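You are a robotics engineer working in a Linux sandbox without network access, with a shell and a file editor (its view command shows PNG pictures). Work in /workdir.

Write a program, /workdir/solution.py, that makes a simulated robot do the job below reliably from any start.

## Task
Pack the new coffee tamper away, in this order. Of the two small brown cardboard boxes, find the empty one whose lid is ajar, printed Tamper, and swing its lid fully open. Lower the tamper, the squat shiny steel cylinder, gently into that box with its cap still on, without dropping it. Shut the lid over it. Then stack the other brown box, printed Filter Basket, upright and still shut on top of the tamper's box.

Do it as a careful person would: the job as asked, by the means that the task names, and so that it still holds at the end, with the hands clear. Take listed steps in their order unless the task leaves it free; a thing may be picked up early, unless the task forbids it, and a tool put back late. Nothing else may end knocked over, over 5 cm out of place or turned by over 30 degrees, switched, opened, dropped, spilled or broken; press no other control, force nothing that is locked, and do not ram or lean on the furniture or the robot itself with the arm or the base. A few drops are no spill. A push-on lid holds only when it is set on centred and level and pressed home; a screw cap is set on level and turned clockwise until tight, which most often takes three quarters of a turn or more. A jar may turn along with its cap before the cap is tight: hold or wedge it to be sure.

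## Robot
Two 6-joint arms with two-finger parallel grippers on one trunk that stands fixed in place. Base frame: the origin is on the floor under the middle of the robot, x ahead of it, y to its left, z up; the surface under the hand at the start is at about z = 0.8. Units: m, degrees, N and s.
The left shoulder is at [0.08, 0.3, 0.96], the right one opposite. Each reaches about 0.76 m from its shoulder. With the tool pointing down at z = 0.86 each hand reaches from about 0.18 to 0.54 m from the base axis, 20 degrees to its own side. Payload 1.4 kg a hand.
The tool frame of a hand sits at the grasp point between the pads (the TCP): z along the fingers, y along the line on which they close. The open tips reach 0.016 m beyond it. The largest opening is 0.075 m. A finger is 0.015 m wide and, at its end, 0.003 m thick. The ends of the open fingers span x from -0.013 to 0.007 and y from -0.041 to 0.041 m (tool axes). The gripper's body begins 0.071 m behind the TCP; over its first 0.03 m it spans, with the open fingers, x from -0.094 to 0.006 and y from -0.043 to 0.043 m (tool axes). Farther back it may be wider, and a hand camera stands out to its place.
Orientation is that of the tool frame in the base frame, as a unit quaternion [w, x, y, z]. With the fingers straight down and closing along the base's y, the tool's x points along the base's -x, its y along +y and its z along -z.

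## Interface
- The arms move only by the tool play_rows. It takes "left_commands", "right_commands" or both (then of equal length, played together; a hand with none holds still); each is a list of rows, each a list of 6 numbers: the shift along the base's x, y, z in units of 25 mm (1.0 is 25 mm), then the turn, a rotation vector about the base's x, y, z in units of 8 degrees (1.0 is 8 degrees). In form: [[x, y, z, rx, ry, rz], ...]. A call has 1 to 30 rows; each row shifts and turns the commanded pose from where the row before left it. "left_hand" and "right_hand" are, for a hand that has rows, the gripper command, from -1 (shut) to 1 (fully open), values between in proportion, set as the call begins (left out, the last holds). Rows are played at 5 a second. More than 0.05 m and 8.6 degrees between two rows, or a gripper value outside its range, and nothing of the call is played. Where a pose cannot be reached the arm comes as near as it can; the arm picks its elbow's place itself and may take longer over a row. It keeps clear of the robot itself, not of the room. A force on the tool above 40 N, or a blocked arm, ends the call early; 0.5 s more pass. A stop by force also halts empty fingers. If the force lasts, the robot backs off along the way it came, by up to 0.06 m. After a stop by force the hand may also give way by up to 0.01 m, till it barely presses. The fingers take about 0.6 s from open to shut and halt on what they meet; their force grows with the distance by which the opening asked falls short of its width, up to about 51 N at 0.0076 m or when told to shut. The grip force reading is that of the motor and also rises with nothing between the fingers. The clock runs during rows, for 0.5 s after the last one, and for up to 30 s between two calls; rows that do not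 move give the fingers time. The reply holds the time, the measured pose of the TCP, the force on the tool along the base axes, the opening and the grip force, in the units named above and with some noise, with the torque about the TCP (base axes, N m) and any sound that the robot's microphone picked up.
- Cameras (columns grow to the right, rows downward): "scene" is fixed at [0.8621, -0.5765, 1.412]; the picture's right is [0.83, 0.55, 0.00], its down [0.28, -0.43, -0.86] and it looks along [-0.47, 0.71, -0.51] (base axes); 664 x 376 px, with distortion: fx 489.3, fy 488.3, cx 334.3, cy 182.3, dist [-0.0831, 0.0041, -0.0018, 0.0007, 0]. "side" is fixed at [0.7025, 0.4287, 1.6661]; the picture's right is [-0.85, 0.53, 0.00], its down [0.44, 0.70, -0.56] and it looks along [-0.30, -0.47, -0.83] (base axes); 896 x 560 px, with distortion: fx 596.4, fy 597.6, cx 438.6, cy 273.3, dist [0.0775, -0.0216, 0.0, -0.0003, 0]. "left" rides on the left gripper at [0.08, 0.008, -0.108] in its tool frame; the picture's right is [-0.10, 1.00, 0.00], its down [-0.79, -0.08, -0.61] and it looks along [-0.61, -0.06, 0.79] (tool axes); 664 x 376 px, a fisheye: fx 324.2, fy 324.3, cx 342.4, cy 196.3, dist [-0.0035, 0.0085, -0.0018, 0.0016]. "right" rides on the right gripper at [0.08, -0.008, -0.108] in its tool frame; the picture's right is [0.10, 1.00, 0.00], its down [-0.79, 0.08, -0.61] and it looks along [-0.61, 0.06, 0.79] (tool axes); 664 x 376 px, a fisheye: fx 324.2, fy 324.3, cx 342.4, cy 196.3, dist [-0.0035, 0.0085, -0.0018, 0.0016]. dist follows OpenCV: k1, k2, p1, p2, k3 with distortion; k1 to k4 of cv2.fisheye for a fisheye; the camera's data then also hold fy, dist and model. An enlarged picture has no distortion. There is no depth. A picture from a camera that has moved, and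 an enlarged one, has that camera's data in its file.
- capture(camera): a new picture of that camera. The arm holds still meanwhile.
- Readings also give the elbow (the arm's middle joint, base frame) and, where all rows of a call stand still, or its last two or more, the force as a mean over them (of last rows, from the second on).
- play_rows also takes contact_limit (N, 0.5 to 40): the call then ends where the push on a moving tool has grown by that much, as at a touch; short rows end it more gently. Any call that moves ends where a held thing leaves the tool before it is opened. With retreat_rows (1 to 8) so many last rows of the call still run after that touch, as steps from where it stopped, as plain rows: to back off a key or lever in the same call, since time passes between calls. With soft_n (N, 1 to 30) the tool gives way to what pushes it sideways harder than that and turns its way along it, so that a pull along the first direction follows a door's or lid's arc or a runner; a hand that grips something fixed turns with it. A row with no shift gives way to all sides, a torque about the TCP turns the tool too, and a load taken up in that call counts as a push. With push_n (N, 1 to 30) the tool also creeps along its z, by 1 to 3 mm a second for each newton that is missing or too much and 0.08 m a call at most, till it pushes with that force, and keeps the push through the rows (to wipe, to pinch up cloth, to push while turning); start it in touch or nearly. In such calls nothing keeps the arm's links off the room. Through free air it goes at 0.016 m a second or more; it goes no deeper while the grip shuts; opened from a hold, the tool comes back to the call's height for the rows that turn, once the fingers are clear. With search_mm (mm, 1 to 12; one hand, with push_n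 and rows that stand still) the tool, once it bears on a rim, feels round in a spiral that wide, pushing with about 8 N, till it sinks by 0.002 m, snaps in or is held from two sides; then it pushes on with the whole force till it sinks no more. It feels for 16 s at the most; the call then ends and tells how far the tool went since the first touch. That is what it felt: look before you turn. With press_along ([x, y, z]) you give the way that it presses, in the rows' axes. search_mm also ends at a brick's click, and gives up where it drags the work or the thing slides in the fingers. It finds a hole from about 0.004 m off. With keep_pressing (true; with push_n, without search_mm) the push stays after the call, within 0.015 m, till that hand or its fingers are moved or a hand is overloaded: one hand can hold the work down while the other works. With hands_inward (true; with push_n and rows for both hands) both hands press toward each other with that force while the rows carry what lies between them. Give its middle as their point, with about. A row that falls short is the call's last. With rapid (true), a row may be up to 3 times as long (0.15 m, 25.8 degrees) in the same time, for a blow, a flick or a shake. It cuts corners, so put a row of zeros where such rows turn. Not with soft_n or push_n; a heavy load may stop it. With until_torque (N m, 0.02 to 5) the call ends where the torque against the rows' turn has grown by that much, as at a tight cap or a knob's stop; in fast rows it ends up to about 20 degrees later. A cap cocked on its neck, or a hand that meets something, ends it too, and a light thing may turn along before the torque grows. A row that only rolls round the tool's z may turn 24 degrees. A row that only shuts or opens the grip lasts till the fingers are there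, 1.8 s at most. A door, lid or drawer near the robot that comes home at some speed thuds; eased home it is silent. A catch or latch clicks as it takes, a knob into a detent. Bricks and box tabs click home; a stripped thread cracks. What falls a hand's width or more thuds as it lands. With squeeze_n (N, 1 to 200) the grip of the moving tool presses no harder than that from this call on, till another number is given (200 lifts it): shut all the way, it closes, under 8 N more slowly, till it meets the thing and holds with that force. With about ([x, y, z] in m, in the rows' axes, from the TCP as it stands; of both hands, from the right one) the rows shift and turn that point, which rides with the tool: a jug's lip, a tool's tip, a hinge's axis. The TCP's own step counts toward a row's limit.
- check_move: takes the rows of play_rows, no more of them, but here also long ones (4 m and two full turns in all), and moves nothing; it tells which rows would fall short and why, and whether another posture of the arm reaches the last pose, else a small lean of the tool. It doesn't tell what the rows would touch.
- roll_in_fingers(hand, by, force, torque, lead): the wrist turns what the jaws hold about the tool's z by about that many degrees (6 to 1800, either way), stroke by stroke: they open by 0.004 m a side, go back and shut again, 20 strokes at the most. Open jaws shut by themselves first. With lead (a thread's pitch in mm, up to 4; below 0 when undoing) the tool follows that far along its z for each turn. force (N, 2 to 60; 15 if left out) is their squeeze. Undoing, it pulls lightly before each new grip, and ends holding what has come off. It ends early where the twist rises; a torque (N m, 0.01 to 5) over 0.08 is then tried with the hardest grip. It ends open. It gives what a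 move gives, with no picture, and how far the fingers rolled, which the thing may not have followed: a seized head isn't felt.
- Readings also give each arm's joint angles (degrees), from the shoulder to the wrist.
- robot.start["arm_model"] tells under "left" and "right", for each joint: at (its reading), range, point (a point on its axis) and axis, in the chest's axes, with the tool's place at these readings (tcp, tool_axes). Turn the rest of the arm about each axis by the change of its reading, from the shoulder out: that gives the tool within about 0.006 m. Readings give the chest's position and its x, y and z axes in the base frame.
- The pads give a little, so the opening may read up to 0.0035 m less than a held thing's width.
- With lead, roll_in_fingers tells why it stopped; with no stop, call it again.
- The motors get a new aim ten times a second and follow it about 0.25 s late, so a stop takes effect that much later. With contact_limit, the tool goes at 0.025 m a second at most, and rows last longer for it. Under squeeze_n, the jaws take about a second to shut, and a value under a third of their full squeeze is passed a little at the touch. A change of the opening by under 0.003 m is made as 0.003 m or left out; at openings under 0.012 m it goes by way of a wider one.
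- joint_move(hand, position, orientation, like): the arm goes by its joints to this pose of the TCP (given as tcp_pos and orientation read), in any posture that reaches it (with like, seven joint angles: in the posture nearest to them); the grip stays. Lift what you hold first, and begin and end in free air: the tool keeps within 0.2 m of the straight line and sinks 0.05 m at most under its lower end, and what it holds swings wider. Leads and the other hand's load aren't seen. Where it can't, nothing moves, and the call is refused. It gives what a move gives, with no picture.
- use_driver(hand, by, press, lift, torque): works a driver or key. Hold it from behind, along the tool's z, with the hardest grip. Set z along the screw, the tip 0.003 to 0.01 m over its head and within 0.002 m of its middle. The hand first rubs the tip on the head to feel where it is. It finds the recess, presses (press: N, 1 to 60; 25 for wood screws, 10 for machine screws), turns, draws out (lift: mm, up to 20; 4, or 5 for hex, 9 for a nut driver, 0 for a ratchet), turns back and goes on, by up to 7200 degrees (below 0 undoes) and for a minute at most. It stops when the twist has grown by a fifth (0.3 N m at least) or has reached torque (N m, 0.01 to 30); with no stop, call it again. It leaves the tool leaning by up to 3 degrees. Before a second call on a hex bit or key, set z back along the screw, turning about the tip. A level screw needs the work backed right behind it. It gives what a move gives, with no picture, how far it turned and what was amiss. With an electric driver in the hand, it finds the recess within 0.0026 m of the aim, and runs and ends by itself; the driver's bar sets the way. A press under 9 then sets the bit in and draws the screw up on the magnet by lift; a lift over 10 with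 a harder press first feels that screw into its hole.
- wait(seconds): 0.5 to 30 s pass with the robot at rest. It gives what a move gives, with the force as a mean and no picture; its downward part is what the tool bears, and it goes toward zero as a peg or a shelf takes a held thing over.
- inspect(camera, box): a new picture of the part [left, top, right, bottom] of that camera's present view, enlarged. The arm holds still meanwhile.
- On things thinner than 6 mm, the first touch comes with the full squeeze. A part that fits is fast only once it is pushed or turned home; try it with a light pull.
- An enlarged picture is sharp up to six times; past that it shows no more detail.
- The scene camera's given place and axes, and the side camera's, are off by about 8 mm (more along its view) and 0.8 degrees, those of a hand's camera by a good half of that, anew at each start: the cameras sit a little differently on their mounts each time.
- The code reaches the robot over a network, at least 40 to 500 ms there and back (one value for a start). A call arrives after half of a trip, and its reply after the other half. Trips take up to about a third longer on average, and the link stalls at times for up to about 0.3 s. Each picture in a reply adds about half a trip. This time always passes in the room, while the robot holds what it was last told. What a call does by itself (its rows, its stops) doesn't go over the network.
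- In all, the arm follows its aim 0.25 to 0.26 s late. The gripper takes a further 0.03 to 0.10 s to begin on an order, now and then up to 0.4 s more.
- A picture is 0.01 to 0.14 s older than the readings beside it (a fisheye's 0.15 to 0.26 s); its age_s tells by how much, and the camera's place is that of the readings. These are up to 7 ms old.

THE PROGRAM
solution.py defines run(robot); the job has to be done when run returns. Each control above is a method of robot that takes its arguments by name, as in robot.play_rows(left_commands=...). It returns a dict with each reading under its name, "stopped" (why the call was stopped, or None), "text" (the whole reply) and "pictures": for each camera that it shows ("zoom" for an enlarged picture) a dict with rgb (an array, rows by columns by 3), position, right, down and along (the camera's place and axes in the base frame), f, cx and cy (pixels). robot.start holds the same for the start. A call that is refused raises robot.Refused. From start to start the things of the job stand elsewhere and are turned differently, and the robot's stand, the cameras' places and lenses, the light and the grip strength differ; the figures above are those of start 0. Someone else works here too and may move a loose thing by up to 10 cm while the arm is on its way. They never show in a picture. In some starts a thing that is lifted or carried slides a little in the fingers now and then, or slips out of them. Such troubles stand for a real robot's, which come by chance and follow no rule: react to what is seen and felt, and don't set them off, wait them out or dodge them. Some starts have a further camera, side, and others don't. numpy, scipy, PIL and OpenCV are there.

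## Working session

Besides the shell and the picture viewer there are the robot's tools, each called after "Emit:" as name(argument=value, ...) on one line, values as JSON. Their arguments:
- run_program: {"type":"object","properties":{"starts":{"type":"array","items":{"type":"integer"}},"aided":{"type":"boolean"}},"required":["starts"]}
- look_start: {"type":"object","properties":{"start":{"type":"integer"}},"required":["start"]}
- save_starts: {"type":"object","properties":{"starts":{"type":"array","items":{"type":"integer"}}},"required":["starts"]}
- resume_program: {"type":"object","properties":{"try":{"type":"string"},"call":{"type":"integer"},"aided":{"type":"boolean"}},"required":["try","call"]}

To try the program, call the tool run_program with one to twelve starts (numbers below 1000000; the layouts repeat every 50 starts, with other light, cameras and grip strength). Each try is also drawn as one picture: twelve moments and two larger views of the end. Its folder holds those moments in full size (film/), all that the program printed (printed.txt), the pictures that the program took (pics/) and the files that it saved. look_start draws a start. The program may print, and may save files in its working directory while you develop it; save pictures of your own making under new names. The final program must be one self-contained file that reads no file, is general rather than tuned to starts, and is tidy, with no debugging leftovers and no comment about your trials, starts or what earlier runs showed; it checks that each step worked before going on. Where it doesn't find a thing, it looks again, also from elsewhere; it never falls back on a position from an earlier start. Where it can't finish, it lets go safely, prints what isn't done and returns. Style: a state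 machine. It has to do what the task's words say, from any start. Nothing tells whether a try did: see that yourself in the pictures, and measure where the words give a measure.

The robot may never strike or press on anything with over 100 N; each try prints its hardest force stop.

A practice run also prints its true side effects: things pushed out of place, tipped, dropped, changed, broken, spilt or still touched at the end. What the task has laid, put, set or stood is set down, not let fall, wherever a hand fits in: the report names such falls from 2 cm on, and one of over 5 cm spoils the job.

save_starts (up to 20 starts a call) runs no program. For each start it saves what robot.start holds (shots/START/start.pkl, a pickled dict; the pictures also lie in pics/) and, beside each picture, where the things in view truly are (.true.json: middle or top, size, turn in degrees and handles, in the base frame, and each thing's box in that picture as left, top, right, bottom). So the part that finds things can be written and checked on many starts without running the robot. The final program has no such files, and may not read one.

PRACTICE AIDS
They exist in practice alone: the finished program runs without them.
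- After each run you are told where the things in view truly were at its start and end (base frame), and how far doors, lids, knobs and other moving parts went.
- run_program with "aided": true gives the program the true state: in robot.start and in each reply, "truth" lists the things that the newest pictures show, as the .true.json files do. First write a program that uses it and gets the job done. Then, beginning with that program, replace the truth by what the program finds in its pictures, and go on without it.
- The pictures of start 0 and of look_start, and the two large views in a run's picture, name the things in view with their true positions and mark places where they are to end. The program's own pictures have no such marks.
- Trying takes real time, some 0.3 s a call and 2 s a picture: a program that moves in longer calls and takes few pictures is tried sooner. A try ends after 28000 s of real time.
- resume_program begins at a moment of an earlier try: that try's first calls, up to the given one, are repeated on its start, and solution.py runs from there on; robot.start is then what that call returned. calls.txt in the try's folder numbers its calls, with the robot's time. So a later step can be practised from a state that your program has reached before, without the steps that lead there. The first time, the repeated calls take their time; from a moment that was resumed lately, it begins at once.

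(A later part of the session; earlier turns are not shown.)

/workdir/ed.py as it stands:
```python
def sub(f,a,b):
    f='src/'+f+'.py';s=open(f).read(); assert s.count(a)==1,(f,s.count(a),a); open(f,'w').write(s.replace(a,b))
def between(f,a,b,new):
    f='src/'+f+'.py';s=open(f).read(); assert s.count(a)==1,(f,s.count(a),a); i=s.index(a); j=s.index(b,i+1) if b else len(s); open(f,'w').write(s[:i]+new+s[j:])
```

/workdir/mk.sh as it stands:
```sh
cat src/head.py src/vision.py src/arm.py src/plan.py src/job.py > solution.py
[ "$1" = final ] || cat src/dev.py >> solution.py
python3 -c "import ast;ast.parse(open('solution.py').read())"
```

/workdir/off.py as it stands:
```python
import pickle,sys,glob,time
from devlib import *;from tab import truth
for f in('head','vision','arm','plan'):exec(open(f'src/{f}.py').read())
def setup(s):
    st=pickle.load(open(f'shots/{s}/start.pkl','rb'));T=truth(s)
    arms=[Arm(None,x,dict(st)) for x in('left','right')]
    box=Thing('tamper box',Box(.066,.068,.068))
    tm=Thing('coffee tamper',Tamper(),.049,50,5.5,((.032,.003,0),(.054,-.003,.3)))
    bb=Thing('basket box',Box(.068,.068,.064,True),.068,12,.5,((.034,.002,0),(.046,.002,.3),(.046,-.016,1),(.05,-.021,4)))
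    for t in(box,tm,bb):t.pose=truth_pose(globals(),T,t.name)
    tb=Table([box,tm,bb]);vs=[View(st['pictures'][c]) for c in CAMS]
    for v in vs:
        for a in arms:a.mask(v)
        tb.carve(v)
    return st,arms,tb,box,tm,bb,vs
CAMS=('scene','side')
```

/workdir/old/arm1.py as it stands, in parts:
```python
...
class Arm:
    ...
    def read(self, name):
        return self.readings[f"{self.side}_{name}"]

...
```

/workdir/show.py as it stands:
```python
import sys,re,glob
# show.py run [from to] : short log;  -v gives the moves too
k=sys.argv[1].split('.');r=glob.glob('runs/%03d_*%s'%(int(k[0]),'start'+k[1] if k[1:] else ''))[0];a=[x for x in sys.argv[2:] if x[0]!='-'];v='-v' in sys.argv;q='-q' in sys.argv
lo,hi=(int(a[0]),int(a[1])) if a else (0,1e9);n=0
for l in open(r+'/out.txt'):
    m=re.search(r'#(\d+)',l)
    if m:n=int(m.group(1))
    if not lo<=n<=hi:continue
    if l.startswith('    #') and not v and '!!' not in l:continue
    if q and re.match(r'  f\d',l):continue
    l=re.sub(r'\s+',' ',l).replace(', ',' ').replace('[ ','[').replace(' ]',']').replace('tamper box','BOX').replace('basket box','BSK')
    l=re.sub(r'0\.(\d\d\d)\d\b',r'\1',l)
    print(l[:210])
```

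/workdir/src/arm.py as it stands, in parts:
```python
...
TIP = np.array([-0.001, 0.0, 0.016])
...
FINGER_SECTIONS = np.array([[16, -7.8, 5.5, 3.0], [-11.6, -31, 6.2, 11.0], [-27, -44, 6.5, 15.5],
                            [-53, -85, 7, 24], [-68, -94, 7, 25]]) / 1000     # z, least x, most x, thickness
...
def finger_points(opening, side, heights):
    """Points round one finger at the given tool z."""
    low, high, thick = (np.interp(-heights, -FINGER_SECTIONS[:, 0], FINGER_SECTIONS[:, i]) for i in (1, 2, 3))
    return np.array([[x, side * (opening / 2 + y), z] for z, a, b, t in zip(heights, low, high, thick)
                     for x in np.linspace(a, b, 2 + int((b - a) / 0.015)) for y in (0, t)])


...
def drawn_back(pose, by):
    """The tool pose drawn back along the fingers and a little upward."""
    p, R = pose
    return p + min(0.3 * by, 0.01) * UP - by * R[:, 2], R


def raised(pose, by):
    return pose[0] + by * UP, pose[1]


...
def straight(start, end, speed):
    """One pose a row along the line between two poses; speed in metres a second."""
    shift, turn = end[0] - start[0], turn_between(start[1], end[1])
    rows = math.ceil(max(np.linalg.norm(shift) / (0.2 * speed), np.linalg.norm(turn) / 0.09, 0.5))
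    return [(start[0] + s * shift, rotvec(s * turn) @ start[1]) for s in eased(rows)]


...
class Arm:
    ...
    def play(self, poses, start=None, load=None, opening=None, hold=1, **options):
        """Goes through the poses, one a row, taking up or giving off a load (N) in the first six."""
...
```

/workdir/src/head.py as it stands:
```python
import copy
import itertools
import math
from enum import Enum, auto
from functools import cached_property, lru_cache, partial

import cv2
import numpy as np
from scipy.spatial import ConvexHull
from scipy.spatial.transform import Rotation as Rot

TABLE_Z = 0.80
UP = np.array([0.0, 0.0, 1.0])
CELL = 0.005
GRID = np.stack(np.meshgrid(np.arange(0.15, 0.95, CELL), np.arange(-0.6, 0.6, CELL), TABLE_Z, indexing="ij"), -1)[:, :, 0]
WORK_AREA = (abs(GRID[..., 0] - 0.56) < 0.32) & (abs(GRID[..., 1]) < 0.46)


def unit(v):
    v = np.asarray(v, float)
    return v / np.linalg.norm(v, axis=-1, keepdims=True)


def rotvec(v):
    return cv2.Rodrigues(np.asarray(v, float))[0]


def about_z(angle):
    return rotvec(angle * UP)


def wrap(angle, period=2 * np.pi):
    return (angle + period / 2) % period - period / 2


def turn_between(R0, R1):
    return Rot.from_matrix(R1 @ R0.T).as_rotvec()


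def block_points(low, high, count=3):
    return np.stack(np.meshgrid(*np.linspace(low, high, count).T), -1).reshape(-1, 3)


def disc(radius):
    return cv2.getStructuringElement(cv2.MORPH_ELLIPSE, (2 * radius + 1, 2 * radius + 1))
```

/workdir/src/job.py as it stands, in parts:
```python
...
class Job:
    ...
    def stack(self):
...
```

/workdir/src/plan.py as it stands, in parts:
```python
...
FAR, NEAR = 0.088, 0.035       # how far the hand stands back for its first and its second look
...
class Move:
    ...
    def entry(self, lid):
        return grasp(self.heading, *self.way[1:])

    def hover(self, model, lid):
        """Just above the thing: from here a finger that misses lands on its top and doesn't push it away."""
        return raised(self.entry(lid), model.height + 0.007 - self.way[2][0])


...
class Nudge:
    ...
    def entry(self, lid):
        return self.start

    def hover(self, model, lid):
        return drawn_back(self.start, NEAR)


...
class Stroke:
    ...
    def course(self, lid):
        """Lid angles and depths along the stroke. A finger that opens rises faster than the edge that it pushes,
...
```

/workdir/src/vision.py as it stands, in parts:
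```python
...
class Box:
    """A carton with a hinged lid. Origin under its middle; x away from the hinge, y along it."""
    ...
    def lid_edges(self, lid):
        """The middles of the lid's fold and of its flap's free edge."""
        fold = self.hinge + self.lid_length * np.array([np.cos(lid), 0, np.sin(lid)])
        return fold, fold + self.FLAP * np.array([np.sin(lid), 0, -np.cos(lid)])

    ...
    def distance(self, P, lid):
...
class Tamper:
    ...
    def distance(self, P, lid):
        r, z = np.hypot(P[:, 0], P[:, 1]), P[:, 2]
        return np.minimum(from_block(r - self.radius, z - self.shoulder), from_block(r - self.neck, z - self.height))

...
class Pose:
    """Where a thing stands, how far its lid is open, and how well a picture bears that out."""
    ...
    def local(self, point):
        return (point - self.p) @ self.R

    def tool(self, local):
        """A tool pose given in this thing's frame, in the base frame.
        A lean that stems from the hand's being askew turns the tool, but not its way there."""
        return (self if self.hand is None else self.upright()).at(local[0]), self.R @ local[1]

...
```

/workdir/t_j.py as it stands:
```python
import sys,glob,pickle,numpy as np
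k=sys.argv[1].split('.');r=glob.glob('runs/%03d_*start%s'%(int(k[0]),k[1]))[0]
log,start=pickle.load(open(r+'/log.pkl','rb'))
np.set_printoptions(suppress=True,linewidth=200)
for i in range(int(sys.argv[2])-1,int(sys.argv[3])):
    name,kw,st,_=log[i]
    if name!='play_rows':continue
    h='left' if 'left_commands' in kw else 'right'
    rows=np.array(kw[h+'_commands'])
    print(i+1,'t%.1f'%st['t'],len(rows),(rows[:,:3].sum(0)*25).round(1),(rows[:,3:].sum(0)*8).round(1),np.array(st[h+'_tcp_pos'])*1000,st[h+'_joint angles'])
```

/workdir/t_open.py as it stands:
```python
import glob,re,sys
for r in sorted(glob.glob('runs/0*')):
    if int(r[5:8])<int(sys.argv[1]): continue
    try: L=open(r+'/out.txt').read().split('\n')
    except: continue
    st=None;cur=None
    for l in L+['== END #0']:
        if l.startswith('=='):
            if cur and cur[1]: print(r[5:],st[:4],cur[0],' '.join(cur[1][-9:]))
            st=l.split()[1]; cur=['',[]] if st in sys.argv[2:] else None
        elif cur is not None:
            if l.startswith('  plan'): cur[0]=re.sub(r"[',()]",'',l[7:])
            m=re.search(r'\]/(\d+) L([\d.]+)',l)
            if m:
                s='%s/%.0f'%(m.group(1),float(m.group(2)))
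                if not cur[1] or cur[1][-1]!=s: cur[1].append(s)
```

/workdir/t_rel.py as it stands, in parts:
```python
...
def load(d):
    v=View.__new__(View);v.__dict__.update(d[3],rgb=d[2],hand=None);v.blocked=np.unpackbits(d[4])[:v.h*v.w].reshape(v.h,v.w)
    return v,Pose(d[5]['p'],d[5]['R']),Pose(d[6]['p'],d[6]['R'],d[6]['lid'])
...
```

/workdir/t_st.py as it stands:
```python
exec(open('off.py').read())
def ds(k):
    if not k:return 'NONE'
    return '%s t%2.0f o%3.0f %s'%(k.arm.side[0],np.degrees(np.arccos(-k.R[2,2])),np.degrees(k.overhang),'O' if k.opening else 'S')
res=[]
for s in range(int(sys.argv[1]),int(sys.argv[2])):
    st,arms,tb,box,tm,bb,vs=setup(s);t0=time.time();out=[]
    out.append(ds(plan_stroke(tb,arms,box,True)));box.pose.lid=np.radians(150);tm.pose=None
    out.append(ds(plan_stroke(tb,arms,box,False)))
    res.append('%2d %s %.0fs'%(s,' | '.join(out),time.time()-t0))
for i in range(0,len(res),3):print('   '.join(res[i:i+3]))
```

View /workdir/v/m.png

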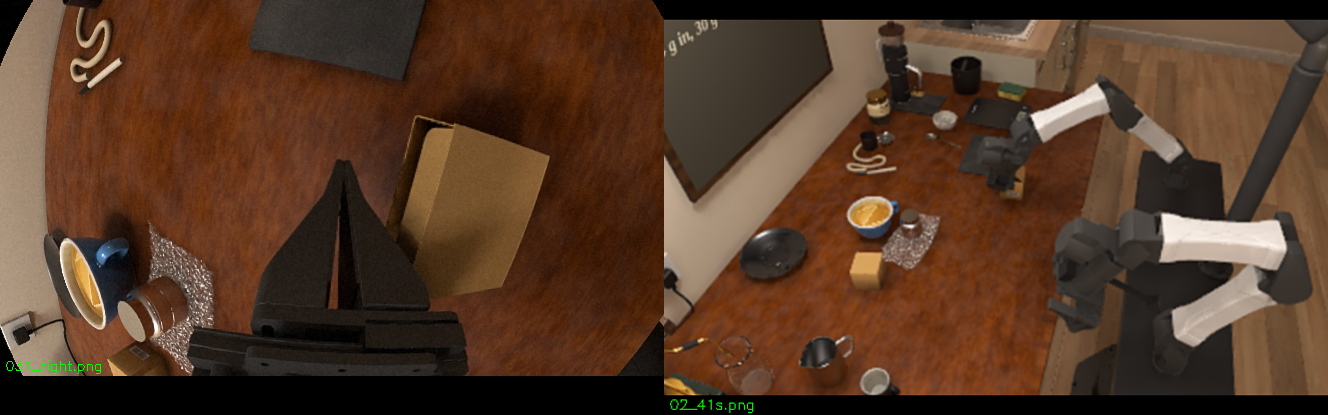

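```bash
cd /workdir; python3 show.py 21.146 12 30 -v | cut -c1-150;python3 show.py 21.148 12 32 -v | cut -c1-150; python3 - <<'E'
import pickle,numpy as np
from scipy.spatial.transform import Rotation as Rot
np.set_printoptions(suppress=True,precision=2)
for r,n,h in(('021_start146',22,'right'),('021_start148',22,'left')):
    log,st=pickle.load(open('runs/%s/log.pkl'%r,'rb'))
    s=log[n-1][2];print(r,s[h+'_tcp_pos'],Rot.from_quat(np.roll(s[h+'_orientation'],-1)).as_matrix().T)
E
```

```text
== OPEN_LID #12 
 plan ('right' 'tilt 22' 'over -12' 0.075) 
 #13 t24 r n14 [416 -202 980] lag [1.4 1.7 2.3] F [-5.7 -3.1 -2.6] op 0.075 0.1 | B[442 -184 834]/0 L44.3 [701 8 845]/180 
 f7 #14 fit BOX [456. -183.2 807.] yaw 145.5 tilt [-3.8 1.9] lid 43.2 m0.69 s0.69 l0.71 v1.00 ERR [2.6 6.6 5.5] y1.5 l-1.1 
 #15 t27 r n8 [434 -0.19 950] lag [-2.1 -0.3 -0.8] F [-0.1 -1.3 1.6] op 0.075 0.0 | B[442 -184 834]/0 L44.3 [701 8 845]/180 
 #16 t28 r n3 [0.432 -189 948] lag [0.9 -0.8 1.4] F [0.9 -0.6 1.9] op 0.075 0.1 | B[442 -184 834]/0 L44.3 [701 8 845]/180 
 #17 t29 r n3 [431 -190 948] lag [0.6 -0.1 0.6] F [2.7 0.6 0.8] op 0.075 0.1 | B[442 -184 834]/0 L44.3 [701 8 845]/180 
 #18 t30 r n3 [431 -0.191 950] lag [-0.3 0.9 -0.8] F [2.3 0.7 -0.1] op 0.075 0.1 | B[442 -184 834]/0 L44.3 [701 8 845]/180 
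 f8 #19 fit BOX [454.3 -182.5 808.2] yaw 145.4 tilt [-4.2 2.] lid 43.9 m0.68 s0.68 l0.76 v1.00 ERR [2. 6.4 7.4] y1.4 l-0.4 
 #20 t34 r n9 [444 -186 910] lag [-0.2 -0.5 -1.7] F [-0.5 -0.3 0.8] op 0.075 0.1 | B[442 -184 834]/0 L44.3 [701 8 845]/180 
 f9 #21 fit BOX [452.2 -181.6 806.7] yaw 145.2 tilt [-4.3 2.2] lid 44.0 m0.75 s0.75 l0.80 v0.94 ERR [2.4 6.4 6.7] y1.2 l-0.3 
 #22 t38 r n13 [456 -0.195 934] lag [0.6 -0.3 2.7] F [-1.8 1.1 -1.5] op 0.075 0.1 | B[442 -184 834]/0 L52.9 [701 8 845]/180 
 #23 t42 r n18 [461 -199 925] lag [0.8 0.6 -1.1] F [-3.6 0.3 -1.0] op 0.075 0.0 | B[450 -189 841]/14 L26.2 [701 8 845]/180 
 #24 t44 r n7 [480 -0.211 948] lag [-0.5 0.1 -0.5] F [-5.7 -1.0 -1.5] op 0.075 0.0 | B[453 -191 843]/19 L34.9 [701 8 845]/180 
 #25 t46 r n7 [500 -225 959] lag [0.4 0. -0.3] F [-5.0 -0.9 -2.3] op 0.075 0.0 | B[441 -182 834]/0 L28.1 [701 8 845]/180 
 #26 t48 r n7 [522 -240 948] lag [-1. 0.1 0.] F [-5.3 0.1 -0.6] op 0.075 0.1 | B[441 -182 834]/0 L28.1 [701 8 845]/180 
 #27 t50 r n7 [538 -252 927] lag [0.7 0.3 -0.2] F [-4.5 0.6 -0.1] op 0.075 0.1 | B[441 -182 834]/0 L28.1 [701 8 845]/180 
 #28 t52 r n3 [533 -248 923] lag [-0.7 1.3 3.7] F [2.0 -0.3 0.2] op 0.075 0.1 | B[441 -182 834]/0 L28.1 [701 8 845]/180 
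 #29 t54 r n7 [511 -249 984] lag [-0.5 -1.9 -1.6] F [2.2 -0.9 -1.3] op 0.075 0.0 | B[441 -182 834]/0 L28.1 [701 8 845]/180 
 f10 #30 fit BOX [452.5 -189. 801.9] yaw 144.6 tilt [-4.3 2.9] lid 151.0 m0.25 s0.44 l0.24 v1.00 ERR [-1.9 2.2 10.3] y1.6 l122.9 
OPEN_LID: the BOX isn't where it was last seen 
== RECOVER #30 
== OPEN_LID #12 
 plan ('left' 'tilt 42' 'over -19' 0.075) 
 #13 t27 l n19 [411 -029 0.974] lag [0.6 -0.3 2.2] F [-3.6 2.5 -1.2] op 0.075 0.2 | B[452 -93 834]/0 L44.3 [751 58 845]/180 
 f7 #14 fit BOX [454.2 -91.5 796.4] yaw 53.8 tilt [-0.1 -0.8] lid 43.8 m0.85 s0.85 l0.89 v0.89 ERR [1.9 -0.9 -2.8] y-1.2 l-0.5 
 plan ('left' 'tilt 42' 'over -19' 0.075) 
 #15 t30 l n3 [413 -038 977] lag [-0.4 -0.6 -0.3] F [-6.0 4.7 -2.8] op 0.075 0.0 | B[452 -93 834]/0 L44.3 [751 58 845]/180 
 f8 #16 fit BOX [454.8 -93.5 794.9] yaw 53.2 tilt [0.4 -0.4] lid 43.9 m0.87 s0.87 l0.84 v0.84 ERR [4. -1.7 -4.4] y-1.8 l-0.4 
 #17 t33 l n10 [431 -070 935] lag [0.7 -1.1 0.9] F [-1.7 3.3 0.4] op 0.075 0.0 | B[452 -93 834]/0 L44.3 [751 58 845]/180 
 f9 #18 fit BOX [454.4 -92.5 798.1] yaw 52.7 tilt [0.3 -0.8] lid 43.9 m0.78 s0.78 l0.82 v0.88 ERR [3.2 -1.5 -1.5] y-2.3 l-0.4 
 #19 t35 l n3 [432 -0.071 936] lag [-0.8 0.8 1.6] F [-0.3 0.2 -1.6] op 0.075 0.1 | B[452 -93 834]/0 L44.3 [751 58 845]/180 
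 #20 t36 l n3 [433 -0.072 0.939] lag [-1. 0.9 -0.3] F [0.8 -1.1 -1.0] op 0.075 0.1 | B[452 -93 834]/0 L44.3 [751 58 845]/180 
 f10 #21 fit BOX [454.7 -91.9 798.8] yaw 53.0 tilt [0.1 -0.9] lid 43.6 m0.76 s0.76 l0.80 v0.86 ERR [2.8 -1.1 -0.9] y-2.0 l-0.7 
 #22 t39 l n9 [441 -090 0.905] lag [1.3 -1.1 -1.1] F [-2.6 3.3 -0.7] op 0.075 0.1 | B[452 -93 834]/0 L44.3 [751 58 845]/180 
 f11 #23 fit BOX [455. -93.2 798.6] yaw 52.6 tilt [0.6 -0.7] lid 44.3 m0.73 s0.73 l0.68 v0.89 ERR [4.2 -1.5 -1.2] y-2.4 l0.0 
 #24 t43 l n13 [434 -103 927] lag [0.2 0.6 4.1] F [-0.4 0.9 -2.7] op 0.075 0.0 | B[452 -93 834]/1 L54.7 [751 58 845]/180 
 #25 t47 l n14 [431 -109 924] lag [-1.8 0. -5.4] F [-1.0 2.0 -2.1] op 0.075 0.0 | B[452 -93 834]/0 L61.8 [751 58 845]/180 
 #26 t49 l n7 [417 -125 942] lag [0.6 0.2 0.2] F [-5.7 6.9 -2.8] op 0.075 0.0 | B[453 -91 836]/4 L90.9 [751 58 845]/180 
 #27 t51 l n7 [403 -143 951] lag [0.2 -0.3 1.8] F [-5.7 6.1 -1.3] op 0.075 0.2 | B[444 -102 840]/12 L111.4 [751 58 845]/180 
 #28 t53 l n7 [388 -164 946] lag [-0.8 -0.1 -3.5] F [0.5 0.2 1.3] op 0.075 0.0 | B[433 -120 834]/0 L119.1 [751 58 845]/180 
 #29 t56 l n8 [374 -182 924] lag [0.1 1. -1.8] F [-0.1 0.8 3.0] op 0.075 0.0 | B[433 -120 834]/0 L137.0 [751 58 845]/180 
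 #30 t57 l n3 [377 -177 919] lag [1.9 2. 3.] F [1.4 -4.3 -0.3] op 0.075 0.0 | B[433 -120 834]/0 L140.6 [751 58 845]/180 
 #31 t59 l n7 [0.366 -145 965] lag [-1.7 -0.1 4.1] F [2.6 -5.5 0.3] op 0.075 0.1 | B[432 -120 834]/0 L141.1 [751 58 845]/180 
 f12 #32 fit BOX [439.9 -114.8 800.5] yaw 58.9 tilt [-0.2 -1.4] lid 142.2 m0.73 s0.73 l0.64 v0.91 ERR [7.4 1.3 -0.4] y0.9 l1.1 
OPEN_LID: the lid is not fully open 
== RECOVER #32 
021_start146 [0.4569, -0.195, 0.9341] [[-0.49 -0.81 -0.31]
 [-0.76  0.58 -0.31]
 [ 0.43  0.08 -0.9 ]]
021_start148 [0.4411, -0.0901, 0.905] [[-0.74  0.34 -0.58]
 [ 0.59  0.73 -0.33]
 [ 0.31 -0.59 -0.75]]
```

```bash
cd /workdir; python3 t_open.py 17 OPEN_LID | grep -v '^021' | cut -c1-130
```

```text
017_start0 OPEN left tilt 54 over -7 0.075 0/44
017_start0 OPEN left tilt 38 over -21 0.0 0/44
017_start0 OPEN left tilt 38 over -21 0.0 0/44
017_start0 OPEN left tilt 38 over -21 0.0 0/44
017_start1 OPEN right tilt 38 over -12 0.0 0/44 0/62 0/86 0/110 0/132 1/150 0/150
017_start2 OPEN left tilt 38 over 8 0.075 0/44 0/59 0/85 0/108 0/134 2/150 0/150
017_start2 OPEN right tilt 46 over -7 0.075 0/150
018_start0 OPEN left tilt 30 over -7 0.075 0/44 0/61 0/84 0/108 0/133 0/150
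018_start1 OPEN right tilt 38 over -11 0.0 0/44 0/64 0/86 0/112 0/132 1/150 0/150
018_start11 OPEN left tilt 62 over 2 0.075 0/44 0/61 0/86 0/110 0/135 1/150 0/150
018_start2 OPEN left tilt 38 over 8 0.075 0/44 1/53 0/86 0/110 0/133 1/150 0/150
018_start45 OPEN right tilt 14 over -5 0.075 0/44 0/62 0/86 0/110 0/133 1/150 0/150
019_start11 OPEN left tilt 62 over 2 0.075 0/44 3/49 8/58 0/49
019_start13 OPEN right tilt 14 over 11 0.075 0/44 1/60 0/90 0/111 0/135 4/150 0/150
019_start3 OPEN left tilt 38 over -7 0.075 0/44 0/42
019_start3 OPEN right tilt 6 over 5 0.075 0/42 0/63 0/87 0/111 0/134 6/150 1/150 0/150
019_start4 OPEN right tilt 22 over -5 0.075 0/44 0/61 0/85 0/108 0/133 1/150 0/150
019_start45 OPEN right tilt 14 over -5 0.075 0/44 0/63 0/86 0/110 0/135 2/150 0/150
019_start5 OPEN right tilt 14 over 1 0.075 0/44 1/60 0/86 0/112 0/136 6/150 1/150 0/150
019_start6 OPEN right tilt 14 over -0 0.075 0/44 0/62 0/84 0/110 0/130 3/150 0/150
019_start7 OPEN right tilt 14 over -10 0.075 0/44 0/61 0/85 0/110 0/132 3/150 0/150
020_start10 OPEN right tilt 30 over -9 0.075 0/44 0/60 0/85 0/110 0/132 0/150
020_start11 OPEN left tilt 70 over -12 0.075 0/44 0/62 0/87 0/112 0/136 1/150 0/150
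020_start12 OPEN right tilt 22 over -13 0.075 0/44 0/42
020_start12 OPEN right tilt 29 over -18 0.075 0/42 0/60 0/84 0/109 0/129 1/150 0/150
020_start13 OPEN right tilt 36 over -8 0.0 0/44 0/50 2/51 17/48 29/46 42/46 40/46 90/66
020_start3 OPEN left tilt 46 over -7 0.075 0/44 0/62 0/88 0/114 0/136 4/150 0/150
020_start45 OPEN right tilt 22 over -8 0.075 0/44 0/43
020_start45 OPEN right tilt 22 over -8 0.075 0/43 0/62 0/85 0/109 0/133 3/150 0/150
020_start5 OPEN right tilt 33 over -13 0.075 0/44 0/62 0/87 0/112 0/135 5/150 1/150 0/150
020_start6 OPEN left tilt 30 over -10 0.0 0/44 0/63 0/88 0/111 0/134 4/150 2/150 0/150
020_start8 OPEN left tilt 62 over -7 0.075 0/44 1/57 0/87 0/110 0/133 3/150 0/150
020_start9 OPEN right tilt 22 over -9 0.075 0/44 0/61 0/85 0/109 0/132 1/150 0/150
```

```bash
cd /workdir; cat > t_touch.py <<'E'
exec(open('off.py').read())
import glob
np.set_printoptions(suppress=True,precision=1)
k=sys.argv[1].split('.');r=glob.glob('runs/%03d_*start%s'%(int(k[0]),k[1]))[0];h=sys.argv[2];err=np.array(eval(sys.argv[3]))/1000
log,st=pickle.load(open(r+'/log.pkl','rb'));m=Box(.066,.068,.068)
for n in map(int,sys.argv[4:]):
    s=log[n-1][2];T={t['name']:t for t in s['truth']};b=T['tamper box']
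    box=Pose(np.array(b['centre'])-[0,0,.034],about_z(np.radians(b['yaw']+90)),np.radians(T['tamper box lid']['now']))
    p=np.array(s[h+'_tcp_pos'])-err;R=Rot.from_quat(np.roll(s[h+'_orientation'],-1)).as_matrix();op=s[h+'_opening']
    print(n,'tilt',b['tilt'],'lid',T['tamper box lid']['now'],'edges',[(e*1000).round().tolist() for e in m.lid_edges(box.lid)])
    for side in (1,-1):
        P=finger_points(op,side,np.arange(.016,-.068,-.001));L=box.local(p+P@R.T);d=m.distance(L,box.lid);i=d.argmin()
        print('  finger',side,'d %.1f'%(d[i]*1000),'tool',P[i]*1000,'box',L[i]*1000,'tip',(L[:4:2]*1000).round().tolist())
E
python3 t_touch.py 21.148 left "[4.2,-1.5,-1.2]" 24 25 26 27 28 29; python3 t_touch.py 21.146 right "[2.4,6.4,6.7]" 22 23
```

```text
24 tilt 1 lid 54.7 edges [[4.0, 0.0, 121.0], [16.0, 0.0, 113.0]]
  finger 1 d 0.2 tool [ 5.9 37.5 -1. ] box [ 15.   15.4 114. ] tip [[12.0, -6.0, 109.0], [10.0, 5.0, 101.0]]
  finger -1 d 56.1 tool [  5.5 -37.5  16. ] box [-60.7  10.1 126.3] tip [[-59.0, -1.0, 134.0], [-61.0, 10.0, 126.0]]
25 tilt 0 lid 61.8 edges [[-2.0, 0.0, 125.0], [10.0, 0.0, 119.0]]
  finger 1 d 0.5 tool [-16.2  37.5   6. ] box [  9.6  -7.6 118.4] tip [[5.0, -7.0, 106.0], [3.0, 4.0, 98.0]]
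  finger -1 d 56.3 tool [  5.5 -37.5  16. ] box [-67.1   9.  123.5] tip [[-65.0, -2.0, 131.0], [-67.0, 9.0, 124.0]]
26 tilt 4 lid 90.9 edges [[-34.0, 0.0, 133.0], [-20.0, 0.0, 133.0]]
  finger 1 d 5.2 tool [-14.5  37.5   8. ] box [-14.7  -5.3 131.3] tip [[-18.0, -5.0, 121.0], [-20.0, 6.0, 114.0]]
  finger -1 d 55.5 tool [  6.  -37.5  -4. ] box [-85.1  22.  153.6] tip [[-89.0, -1.0, 146.0], [-91.0, 10.0, 139.0]]
27 tilt 12 lid 111.4 edges [[-56.0, 0.0, 129.0], [-43.0, 0.0, 134.0]]
  finger 1 d 16.9 tool [-8.6 37.5 15. ] box [-26.9  -4.1 128.1] tip [[-27.0, -4.0, 127.0], [-29.0, 7.0, 119.0]]
  finger -1 d 46.3 tool [  5.6 -37.5  13. ] box [-98.4  15.  146.7] tip [[-98.0, 2.0, 152.0], [-99.0, 13.0, 144.0]]
28 tilt 0 lid 119.1 edges [[-64.0, 0.0, 125.0], [-51.0, 0.0, 132.0]]
  finger 1 d 19.6 tool [-7.8 37.5 16. ] box [-32.2  -1.4 127.9] tip [[-32.0, -1.0, 128.0], [-34.0, 9.0, 120.0]]
  finger -1 d 45.0 tool [  5.5 -37.5  16. ] box [-103.6   18.3  145.6] tip [[-102.0, 8.0, 153.0], [-104.0, 18.0, 146.0]]
29 tilt 0 lid 137.0 edges [[-79.0, 0.0, 113.0], [-70.0, 0.0, 123.0]]
  finger 1 d 4.8 tool [ 5.5 37.5 16. ] box [-56.1  11.9  97.6] tip [[-55.0, 1.0, 105.0], [-56.0, 12.0, 98.0]]
  finger -1 d 46.9 tool [  5.8 -37.5   3. ] box [-121.9   28.2  132.3] tip [[-125.0, 10.0, 130.0], [-126.0, 21.0, 123.0]]
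22 tilt 0 lid 52.9 edges [[6.0, 0.0, 120.0], [17.0, 0.0, 112.0]]
  finger 1 d 0.3 tool [ 5.9 37.5  1. ] box [ 14.6  11.2 113.2] tip [[11.0, -7.0, 104.0], [10.0, 6.0, 100.0]]
  finger -1 d 55.3 tool [  5.5 -37.5  16. ] box [-61.2   7.6 122.8] tip [[-60.0, -5.0, 127.0], [-61.0, 8.0, 123.0]]
23 tilt 14 lid 26.2 edges [[25.0, 0.0, 97.0], [31.0, 0.0, 85.0]]
  finger 1 d 0.0 tool [-14.5  42.8   8. ] box [22.5 -8.6 96. ] tip [[14.0, -5.0, 88.0], [13.0, 8.0, 84.0]]
  finger -1 d 45.8 tool [  5.5 -37.5  16. ] box [-58.3   8.  107.2] tip [[-57.0, -5.0, 111.0], [-58.0, 8.0, 107.0]]
```

```bash
cd /workdir; cat > p4.py <<'E'
from ed import *
between('plan','''    OPENING = [''','''    def entry(self, lid):
        pose = self.at(''','''    # The lid's angle (degrees) and how far below its edge the finger is (mm). Under a low lid the finger rises
    # faster than the edge, so that friction helps; later it keeps pace with it, so that the box stays down.
    OPENING = [38, 66, 90, 115, 156], [24, 11, 8, 8, 12]
    SHUTTING = [6, 40, 90, 150], [1, 8, 12, 20]

    def __init__(self, box, arm, R, opening, opens):
        self.box, self.arm, self.R, self.opening, self.opens = box, arm, R, opening, opens
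        self.push = np.array([-1.0 if opens else 1.0, 0, 0])
        self.end = np.radians(156 if opens else 6)
        sides = [1, -1] if opening == 0 else [-np.sign(R[:, 1] @ self.push)]
        self.middle = (R @ (TIP + [0, np.mean(sides) * opening / 2, 0]))[1]
        parts = [np.vstack([finger_points(opening, side, FINGER_SECTIONS[rows, 0]) for side in sides]) @ R.T
                 for rows in (np.s_[:3], np.s_[2:4])]
        self.heights = min(part[:, 2].min() for part in parts) + np.arange(0, 0.06, 0.0005)
        self.front = np.max([self.profile(part) for part in parts], 0)
        self.corner = self.heights[(self.front - 1.5 * self.heights).argmax()]
        fronts = np.interp(self.corner + np.array([0.002, 0.012, 0.022]), self.heights, self.front)
        self.overhang = math.atan2(np.diff(fronts).max(), 0.01)

    def profile(self, points):
        """How far the hull of these points reaches toward the lid at each of the heights."""
        outline = np.stack([points @ self.push, points[:, 2]], 1)
        outline = outline[ConvexHull(outline).vertices]
        outline = np.roll(outline, -outline[:, 1].argmin(), 0)
        front, heights = outline[:outline[:, 1].argmax() + 1].T
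        return np.interp(self.heights, heights, front, left=-1.0, right=-1.0)

    def at(self, lid, back=0.0):
        fold, edge = self.box.lid_edges(lid)
        depth = np.interp(np.degrees(lid), *(self.OPENING if self.opens else self.SHUTTING)) / 1000
        if self.opens:
            z = max(edge[2] - depth - self.corner, self.box.height + 0.006 - self.heights[0])
        else:
            z = fold[2] - depth - np.interp(np.degrees(lid), [30, 80], [self.heights[0], self.corner])
        section = np.vstack([np.linspace(self.box.hinge, fold, 128), np.linspace(fold, edge, 20)])
        front = np.interp(section[:, 2] - z, self.heights, self.front, left=-1.0)
        return self.push * (min((section @ self.push - front).min(), 0.2) - back) + [0, -self.middle, z], self.R

    def angles(self, lid):
        begin = lid - 0.1 * self.opens
        return np.linspace(begin, self.end, 2 + int(abs(self.end - begin) / 0.06))

''')
between('plan','''    def entry(self, lid):
        pose = self.at(''','''    def hover(self, model, lid):
        return drawn_back(self.entry(lid), NEAR)


def plan_stroke''','''    def entry(self, lid):
        pose = self.at(max(self.angles(lid)[0], 0.1), 0.006 * min(lid, 1.0))
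        return pose if self.opens else raised(pose, 0.006 * max(math.cos(lid), 0))

    def exit(self):
        return self.at(self.end, 0.008) if self.opens else raised(self.at(self.end), 0.007)

''')
between('plan','''        course = stroke.course(box.lid)
''','''        worst = 0.0''','''        moments = [(lid, [stroke.at(lid)]) for lid in np.linspace(box.lid, stroke.end, 7)]
        moments += [(lid, [drawn_back(pose, by) for by in (0, 0.02, FAR)])
                    for lid, pose in ((box.lid, stroke.entry(box.lid)), (stroke.end, stroke.exit()))]
''')
between('job','''        arm, course = stroke.arm''','''        if not opens:
''','''        arm, lids = stroke.arm, stroke.angles(box.pose.lid)
        for part in np.array_split(lids, 1 + len(lids) // 8):
            corners = [arm.pose] + [box.pose.tool(stroke.at(lid)) for lid in part]
            arm.play([pose for a, b in zip(corners, corners[1:]) for pose in straight(a, b, 0.025)], hold=0)
            self.lid = box.pose.lid = part[-1]
''')
E
python3 p4.py; sh mk.sh; timeout 550 python3 t_st.py 0 50
```

```text
 0 r t30 o-14 S | l t30 o -7 O 1s    1 r t38 o-12 S | r t52 o  1 O 1s    2 l t54 o -3 O | l t38 o-11 S 1s
 3 l t38 o -5 O | r t22 o-21 O 1s    4 r t22 o-18 O | r t22 o -6 O 1s    5 r t33 o-13 O | r t22 o-11 O 1s
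 6 l t30 o-10 S | r t14 o -7 O 1s    7 r t23 o-18 O | r t22 o -5 O 1s    8 l t62 o -9 O | r t22 o -6 S 1s
 9 r t22 o -9 O | r t22 o -2 O 1s   10 r t30 o -9 O | r t22 o -4 O 1s   11 r t36 o -7 O | r t22 o -6 S 1s
12 r t22 o-13 O | r t22 o -8 O 1s   13 r t36 o -8 O | r t22 o-21 O 1s   14 r t22 o-11 O | r t14 o -7 O 1s
15 l t34 o-16 O | r t14 o-14 O 1s   16 l t57 o-18 O | r t30 o -8 S 1s   17 l t62 o-10 O | r t22 o-15 O 1s
18 r t30 o -7 O | r t22 o-15 O 1s   19 r t45 o -6 O | r t30 o-13 S 1s   20 l t38 o-10 S | r t22 o-12 O 1s
21 r t44 o -9 S | r t22 o 22 O 1s   22 r t30 o-13 S | r t44 o  6 O 1s   23 r t22 o-22 O | l t38 o-10 O 1s
24 r t22 o-19 O | l t38 o -5 O 1s   25 r t22 o-10 O | l t38 o-11 S 1s   26 r t38 o -9 O | r t30 o-24 O 1s
27 r t30 o-11 O | r t22 o -7 O 1s   28 r t30 o-13 S | r t14 o 14 O 1s   29 r t22 o-21 O | l t45 o -4 O 1s
30 r t30 o-11 O | r t30 o -8 O 1s   31 r t18 o-11 O | r t22 o -4 O 1s   32 l t46 o -8 S | r t14 o -9 O 1s
33 r t38 o -7 O | r t30 o-17 O 1s   34 r t22 o-22 O | r t14 o 11 O 1s   35 r t35 o-19 O | l t22 o-18 O 1s
36 l t39 o-11 O | r t22 o-20 O 1s   37 r t39 o-12 O | r t38 o -2 O 1s   38 r t18 o-11 O | r t22 o -4 O 1s
39 l t46 o-11 S | r t22 o-10 O 1s   40 r t44 o -9 S | r t22 o-18 O 1s   41 r t28 o-17 O | r t22 o -8 O 1s
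42 r t22 o-12 O | r t14 o -7 O 1s   43 r t30 o-12 O | r t30 o -2 O 1s   44 l t32 o-11 O | r t14 o-14 O 1s
45 r t22 o -8 O | r t22 o -3 O 1s   46 r t22 o-11 O | r t30 o -5 O 1s   47 r t22 o-22 O | r t39 o -1 O 1s
48 l t43 o-19 O | r t22 o-18 O 1s   49 r t39 o -9 O | l t30 o-12 S 1s
```

```bash
cd /workdir; python3 show.py 21.119 76 86 -v | cut -c1-260; python3 t_j.py 21.119 77 82; python3 show.py 21.148 69 77 -v | cut -c1-260;  python3 t_j.py 21.148 68 73
```

```text
 f26 #76 fit tamper [706.8 8.6 797.3] yaw 0.0 tilt [4.7 -1.3] lid 0.0 m0.70 s0.70 l0.50 v1.00 ERR [11.3 -0.9 -7.3] y0.0 l0.0 
 #77 t167 l n7 [704 010 863] lag [-0.4 0.6 1.4] F [3.0 -0.8 0.0] op 048 58.7 | B[608 -144 834]/0 L149.5 [701 8 845]/180 
 f27 #78 fit tamper [707.7 8.4 797.4] yaw 0.0 tilt [3.7 -1.] lid -0.0 m0.72 s0.72 l0.50 v0.85 ERR [10.9 -0.7 -7.2] y0.0 l-0.0 
== SET_ASIDE #78 
 #79 t175 l n30 [564 -000 0.87] lag [-100.8 5.4 25.5] F [-6.3 4.0 -3.0] op 048 59.0 | B[608 -144 834]/0 L149.5 [559 -2 848]/172 !! ['stopped in row 30 (left hand): the arm was blocked; the commanded pose is now
SET_ASIDE: the left arm stopped in row 30 (left hand): the arm was blocked; the commanded pose is now the measured one 
== RECOVER #79 
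 #80 t180 l n19 [595 -017 1.02] lag [-30.8 17.3 -34.2] F [3.9 -1.0 -6.8] op 048 59.5 | B[608 -144 834]/0 L149.5 [593 -23 1000]/179 
 #81 t186 l n28 [523 418 1.0248] lag [1.3 0.6 -4.8] F [5.7 0.7 -3.8] op 048 59.2 | B[608 -144 834]/0 L149.5 [523 421 1010]/179 
 f28 #82 fit tamper [527.6 419.4 959.2] yaw 39.1 tilt [3.7 0.9] lid 0.0 m0.71 s0.71 l0.50 v0.82 ERR [8.8 -0.5 -10.4] y0.0 l0.0 
== SURVEY #82 
 f29 #84 rec BOX [614.8 -150.6 798.9] yaw -9.1 tilt [-0.1 0.2] lid 150.4 m0.69 s0.80 l0.83 v1.00 ERR [6.7 -6.4 -1.1] y-0.1 l0.9 
 f30 #85 rec BSK [734.5 253.6 798.4] yaw 82.0 tilt [-0.4 -0.2] lid 0.0 m0.81 s0.84 l0.50 v0.96 ERR [6. -5.6 -1.6] y0.0 l0.0 
 plan ('left' 63 (0.054 -0.003 0.3) -25 'cost 6.4' [0.43 0.0 0.8] 'turn' -14) 
== SET_ASIDE #86 
77 t166.8 7 [0. 0. 0.] [0. 0. 0.] [704.9  10.9 863.3] [23.7, 71.3, 0.0, 37.5, 11.4, 88.1, 0.2]
79 t175.0 30 [-97.9 -41.3 121.8] [ -4.6 -11.3  -6.2] [564.6  -0.6 870. ] [30.5, 41.7, 0.0, 86.5, -0.2, 89.1, 0.1]
80 t179.8 19 [ 14.6  -8.8 173.1] [-4.9 -8.2 -0. ] [ 595.4  -17.9 1020. ] [30.4, 38.6, 0.0, 62.4, 19.1, 89.0, 0.3]
81 t186.3 28 [-66.2 448.3 -14.6] [ 0.2  0.6 44.9] [ 523.8  418.1 1024.8] [-14.6, 5.1, 0.0, 107.9, 6.9, 89.0, 0.0]
 f25 #69 fit tamper [756. 57.1 802.] yaw 0.0 tilt [2. -2.3] lid -0.0 m0.67 s0.67 l0.50 v0.81 ERR [7.3 -3.5 -2.6] y0.0 l-0.0 
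== SET_ASIDE #69 
 #70 t130 l n30 [680 038 909] lag [-257.3 9.1 -14.5] F [-11.3 4.5 -5.7] op 048 54.5 | B[431 -122 834]/0 L150.0 [674 38 878]/169 !! ['stopped in row 30 (left hand): the arm was blocked; the commanded pose is now
SET_ASIDE: the left arm stopped in row 30 (left hand): the arm was blocked; the commanded pose is now the measured one 
== RECOVER #70 
 #71 t132 l n16 [705 027 996] lag [-25.2 10.3 -11.] F [3.4 -0.7 -4.4] op 048 55.6 | B[431 -122 834]/0 L150.0 [708 24 983]/180 !! ['left hand out of reach approached as far as the arm can: row 10 (row 10: the ar
 #72 t139 l n29 [528 416 981] lag [-3.6 2.5 15.6] F [5.4 1.4 -3.7] op 048 54.6 | B[431 -122 834]/0 L150.0 [531 417 961]/177 
 f26 #73 fit tamper [533.5 417.6 915.] yaw 29.3 tilt [5.6 0.6] lid 0.0 m0.78 s0.78 l0.50 v0.84 ERR [8.9 1.3 -4.2] y0.0 l0.0 
== SURVEY #73 
 f27 #75 rec BOX [433.8 -113. 794.9] yaw 58.4 tilt [-0.6 0.4] lid 151.9 m0.78 s0.83 l0.86 v1.00 ERR [2.1 9.4 -5.1] y0.4 l1.9 
 f28 #76 rec BSK [641.6 330.1 797.1] yaw 84.3 tilt [-0.2 -1.1] lid 0.0 m0.83 s0.83 l0.50 v1.00 ERR [4.3 8.9 -2.9] y0.3 l0.0 
 plan ('left' 67 (0.054 -0.003 0.3) -19 'cost 3.6' [0.43 0.04 0.8] 'turn' -29) 
== SET_ASIDE #77 
68 t121.7 7 [0. 0. 0.] [0. 0. 0.] [748.6  57.6 867.6] [19.8, 78.5, 0.0, 26.0, 10.4, 91.9, -0.4]
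70 t129.6 30 [-36.5 -35.6 181. ] [ -3.3 -11.3  -8.3] [680.3  38.2 909.7] [22.3, 60.1, 0.0, 45.7, 19.0, 87.0, -2.2]
71 t132.4 16 [  6.5  -3.1 140. ] [-3.9 -9.4 -0.1] [705.5  27.9 996.9] [22.3, 66.3, 0.0, 20.3, 29.0, 86.9, -2.2]
72 t139.0 29 [-172.6  399.5  -21.3] [ 0.2  0.9 37.1] [528.7 416.3 981.3] [-14.7, 7.6, 0.0, 117.2, -7.3, 87.1, -2.7]
```

```bash
cd /workdir; cat > t_off.py <<'E'
import sys,glob,pickle,numpy as np
from scipy.spatial.transform import Rotation as Rot
res=[]
for r in sorted(glob.glob('runs/01[89]_*')+glob.glob('runs/02*')):
    try:log,st=pickle.load(open(r+'/log.pkl','rb'))
    except:continue
    cmd={h:(np.array(st[h+'_tcp_pos']),Rot.from_quat(np.roll(st[h+'_orientation'],-1))) for h in('left','right')}
    for i,(name,kw,s,_) in enumerate(log):
        if name!='play_rows':continue
        h='left' if 'left_commands' in kw else 'right';p,R=cmd[h]
        for row in np.array(kw[h+'_commands']):p=p+row[:3]*.025;R=Rot.from_rotvec(np.radians(8*row[3:]))*R
        m=np.array(s[h+'_tcp_pos']);M=Rot.from_quat(np.roll(s[h+'_orientation'],-1))
        res.append((round(np.linalg.norm(p-m)*1000),round(np.degrees((R*M.inv()).magnitude()),1),r[5:],i+1,len(kw[h+'_commands']),bool(s['stopped'])))
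        cmd[h]=(m,M) if s['stopped'] else (p,R)
        if s['stopped']:print(s['text'][:400]);break
for x in sorted(res)[-16:]:print(x)
print(sorted(res,key=lambda x:x[1])[-6:])
E
python3 t_off.py
```

```text
t: 175.0
left_tcp_pos: [0.5646, -0.0006, 0.87]
left_orientation: [0.421, 0.239, 0.866, -0.123]
left_ft_force: [-6.3, 4.0, -3.0]
left_ft_torque: [0.03, -0.05, -0.02]
left_opening: 0.0482
left_finger_force: 59.0
left_joint angles: [30.5, 41.7, 0.0, 86.5, -0.2, 89.1, 0.1]
left_elbow: [0.229, 0.201, 1.1568]
right_tcp_pos: [0.2697, -0.3216, 0.9944]
right_orientation: [0.216, 0.045, 0.975, -0.01]
right_
t: 129.6
left_tcp_pos: [0.6803, 0.0382, 0.9097]
left_orientation: [0.453, 0.2, 0.863, -0.104]
left_ft_force: [-11.3, 4.5, -5.7]
left_ft_torque: [-0.03, -0.15, 0.04]
left_opening: 0.0485
left_finger_force: 54.5
left_joint angles: [22.3, 60.1, 0.0, 45.7, 19.0, 87.0, -2.2]
left_elbow: [0.29, 0.2059, 1.0919]
right_tcp_pos: [0.2696, -0.3215, 0.9928]
right_orientation: [0.221, 0.051, 0.974, -0.013]
righ
(60, np.float64(10.4), '021_start149', 47, 30, False)
(60, np.float64(11.0), '020_start13', 67, 14, False)
(61, np.float64(10.0), '019_start11', 67, 30, False)
(61, np.float64(10.5), '020_start9', 45, 30, False)
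(61, np.float64(10.6), '021_start11', 55, 30, False)
(61, np.float64(10.7), '019_start13', 45, 6, False)
(64, np.float64(10.3), '020_start5', 55, 30, False)
(64, np.float64(11.0), '019_start13', 44, 30, False)
(65, np.float64(10.6), '020_start45', 67, 30, False)
(65, np.float64(10.6), '021_start45', 70, 30, False)
(67, np.float64(10.7), '021_start146', 69, 30, False)
(69, np.float64(11.0), '018_start2', 62, 30, False)
(76, np.float64(11.5), '021_start102', 44, 30, False)
(76, np.float64(11.8), '020_start13', 66, 30, False)
(131, np.float64(20.4), '021_start119', 79, 30, True)
(144, np.float64(21.4), '021_start148', 70, 30, True)
[(64, np.float64(11.0), '019_start13', 44, 30, False), (60, np.float64(11.0), '020_start13', 67, 14, False), (76, np.float64(11.5), '021_start102', 44, 30, False), (76, np.float64(11.8), '020_start13', 66, 30, False), (131, np.float64(20.4), '021_start119', 79, 30, True), (144, np.float64(21.4), '021_start148', 70, 30, True)]
```

```bash
cd /workdir; python3 - <<'E'
import pickle,numpy as np
log,st=pickle.load(open('runs/021_start148/log.pkl','rb'))
rows=np.round(log[69][1]['left_commands'],4).tolist()
print((np.array(rows)[:,:3]*25).round().astype(int).tolist())
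print(log[69][2]['text'].split('stopped')[1][:300])
open('solution.py','w').write('''import numpy as np
ROWS=%r
def run(robot):
    Z=[[0.0]*6]
    def go(rows):
        r=robot.play_rows(left_commands=rows);print(len(rows),r['t'],r['left_tcp_pos'],r['stopped']);return r['stopped']
    back=lambda rows:(-np.array(rows[::-1])).tolist()
    if go(ROWS[:29]+Z):return
    if go(ROWS[29:]+Z*3):return
    if go(back(ROWS[20:])):return
    if go(ROWS[20:26]):return
    if go(ROWS[26:]):return
''' % rows)
E
grep -n "play_rows" runs/021_start148/calls.txt | sed -n 46,52p | cut -c1-120
```

```text
[[4, -1, 12], [4, -1, 12], [3, -1, 12], [3, -1, 12], [3, -1, 12], [1, 0, 28], [-1, 0, 8], [-2, 1, 11], [-2, 1, 11], [-3, 1, 11], [-3, 1, 11], [-3, 1, 10], [-3, 1, 10], [-3, 1, 10], [-3, 1, 10], [-4, 1, 10], [-4, 1, 9], [-4, 1, 9], [-3, 1, 7], [-1, 1, 3], [-1, -2, 1], [-2, -3, 2], [2, -7, -12], [-3, -5, 6], [0, -6, -6], [1, -7, -7], [1, -7, -8], [-4, -3, 2], [-3, -2, -7], [-5, -2, -8]]
 in row 30 (left hand): the arm was blocked; the commanded pose is now the measured one
81:81 152.1 s play_rows
82:82 154.2 s play_rows
83:83 156.4 s play_rows
84:84 158.5 s play_rows
85:85 160.7 s play_rows
86:86 162.9 s play_rows
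87:87 165.0 s play_rows
```

```bash
cd /workdir; sed -n 66,73p runs/021_start148/calls.txt | cut -c1-120
```

```text
66 118.6 s play_rows
67 118.9 s capture
68 121.7 s play_rows
69 122.0 s capture
70 129.6 s play_rows
71 132.4 s play_rows
72 139.0 s play_rows
73 139.2 s capture
```

Emit:
resume_program(try="021_start148", call=69)

```text
start 148: the program ran to its end; ended at 138 s after 5 calls; force stops 0; side effects: tamper is still touched; picture: runs/022_start148/film.png
truly, at the start (base frame, m): tamper box lid middle [0.449, -0.097, 0.894], turned to 44.3 degrees (shut 0.0, open 150.0); coffee tamper middle [0.751, 0.058, 0.845], turned -70.0 degrees; tamper box middle [0.452, -0.093, 0.834], turned -35.0 degrees; basket box middle [0.637, 0.32, 0.832], turned -6.0 degrees; basket box lid middle [0.637, 0.324, 0.864], turned to -0.0 degrees (shut 0.0, open 150.0); tamping mat middle [0.66, -0.33, 0.803], turned -86.0 degrees; espresso cup middle [0.625, 0.51, 0.828], turned 180.0 degrees; kitchen scale tare button middle [0.594, -0.615, 0.819], slid to -0.0 (shut 0.0, open 0.002); espresso cup middle [0.64, 0.6, 0.828], turned 110.0 degrees; kitchen scale middle [0.68, -0.56, 0.809], turned -90.0 degrees; milk pitcher middle [0.751, 0.485, 0.847], turned 60.0 degrees; bubble wrap middle [0.744, 0.081, 0.803], its own corners [[0.695, 0.178, 0.809], [0.697, -0.017, 0.809], [0.803, -0.02, 0.803], [0.795, 0.179, 0.803]], 100% lying open; tamper cap middle [0.751, 0.058, 0.818], turned -70.0 degrees
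truly, at the end (base frame, m): tamper box lid middle [0.397, -0.176, 0.888], turned to 150.0 degrees (shut 0.0, open 150.0); coffee tamper middle [0.675, 0.038, 0.882], turned -78.0 degrees; tamper box middle [0.431, -0.122, 0.834], turned -32.0 degrees; basket box middle [0.637, 0.32, 0.832], turned -6.0 degrees; tamper cap middle [0.67, 0.04, 0.855], turned -78.0 degrees; bubble wrap middle [0.744, 0.081, 0.803], its own corners [[0.696, 0.178, 0.809], [0.696, -0.017, 0.809], [0.802, -0.021, 0.803], [0.796, 0.178, 0.803]], 100% lying open; latte cup middle [0.856, 0.071, 0.839], turned -90.0 degrees; basket box lid middle [0.637, 0.324, 0.864], turned to -0.0 degrees (shut 0.0, open 150.0); marker pen middle [0.959, -0.154, 0.805], turned 121.0 degrees; tamping mat middle [0.66, -0.33, 0.803], turned -86.0 degrees; marker cap middle [1.002, -0.128, 0.805], turned 121.0 degrees; right table drawer middle [0.524, -0.4, 0.707], slid to 0.0 (shut 0.0, open 0.28); cotton cord middle [1.026, -0.189, 0.805]; teaspoon middle [0.815, -0.36, 0.807], turned -10.0 degrees
truly, parts that move: tamper box lid turns from 0 (shut) to 150 (open) degrees: 44.3 at the start, 44.3 to 150 on the way, 150 at the end; basket box lid turns from 0 (shut) to 150 (open) degrees: -0 at the start, -0 to -0 on the way, -0 at the end; kitchen scale tare button slides from 0 (shut) to 2 (open) mm: -0 at the start, -0 to -0 on the way, -0 at the end; right table drawer slides from 0 (shut) to 280 (open) mm: 0 at the start, 0 to 0 on the way, 0 at the end
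30 128.9 [0.7051, 0.0309, 0.9717] None
4 130.5 [0.7013, 0.0281, 0.9704] None
10 133.3 [0.7161, 0.0651, 1.0144] None
6 135.3 [0.7127, 0.0428, 1.0117] None
4 137.4 [0.6827, 0.037, 0.919] stopped in row 4 (left hand): the arm was blocked; the commanded pose is now the measured one
```

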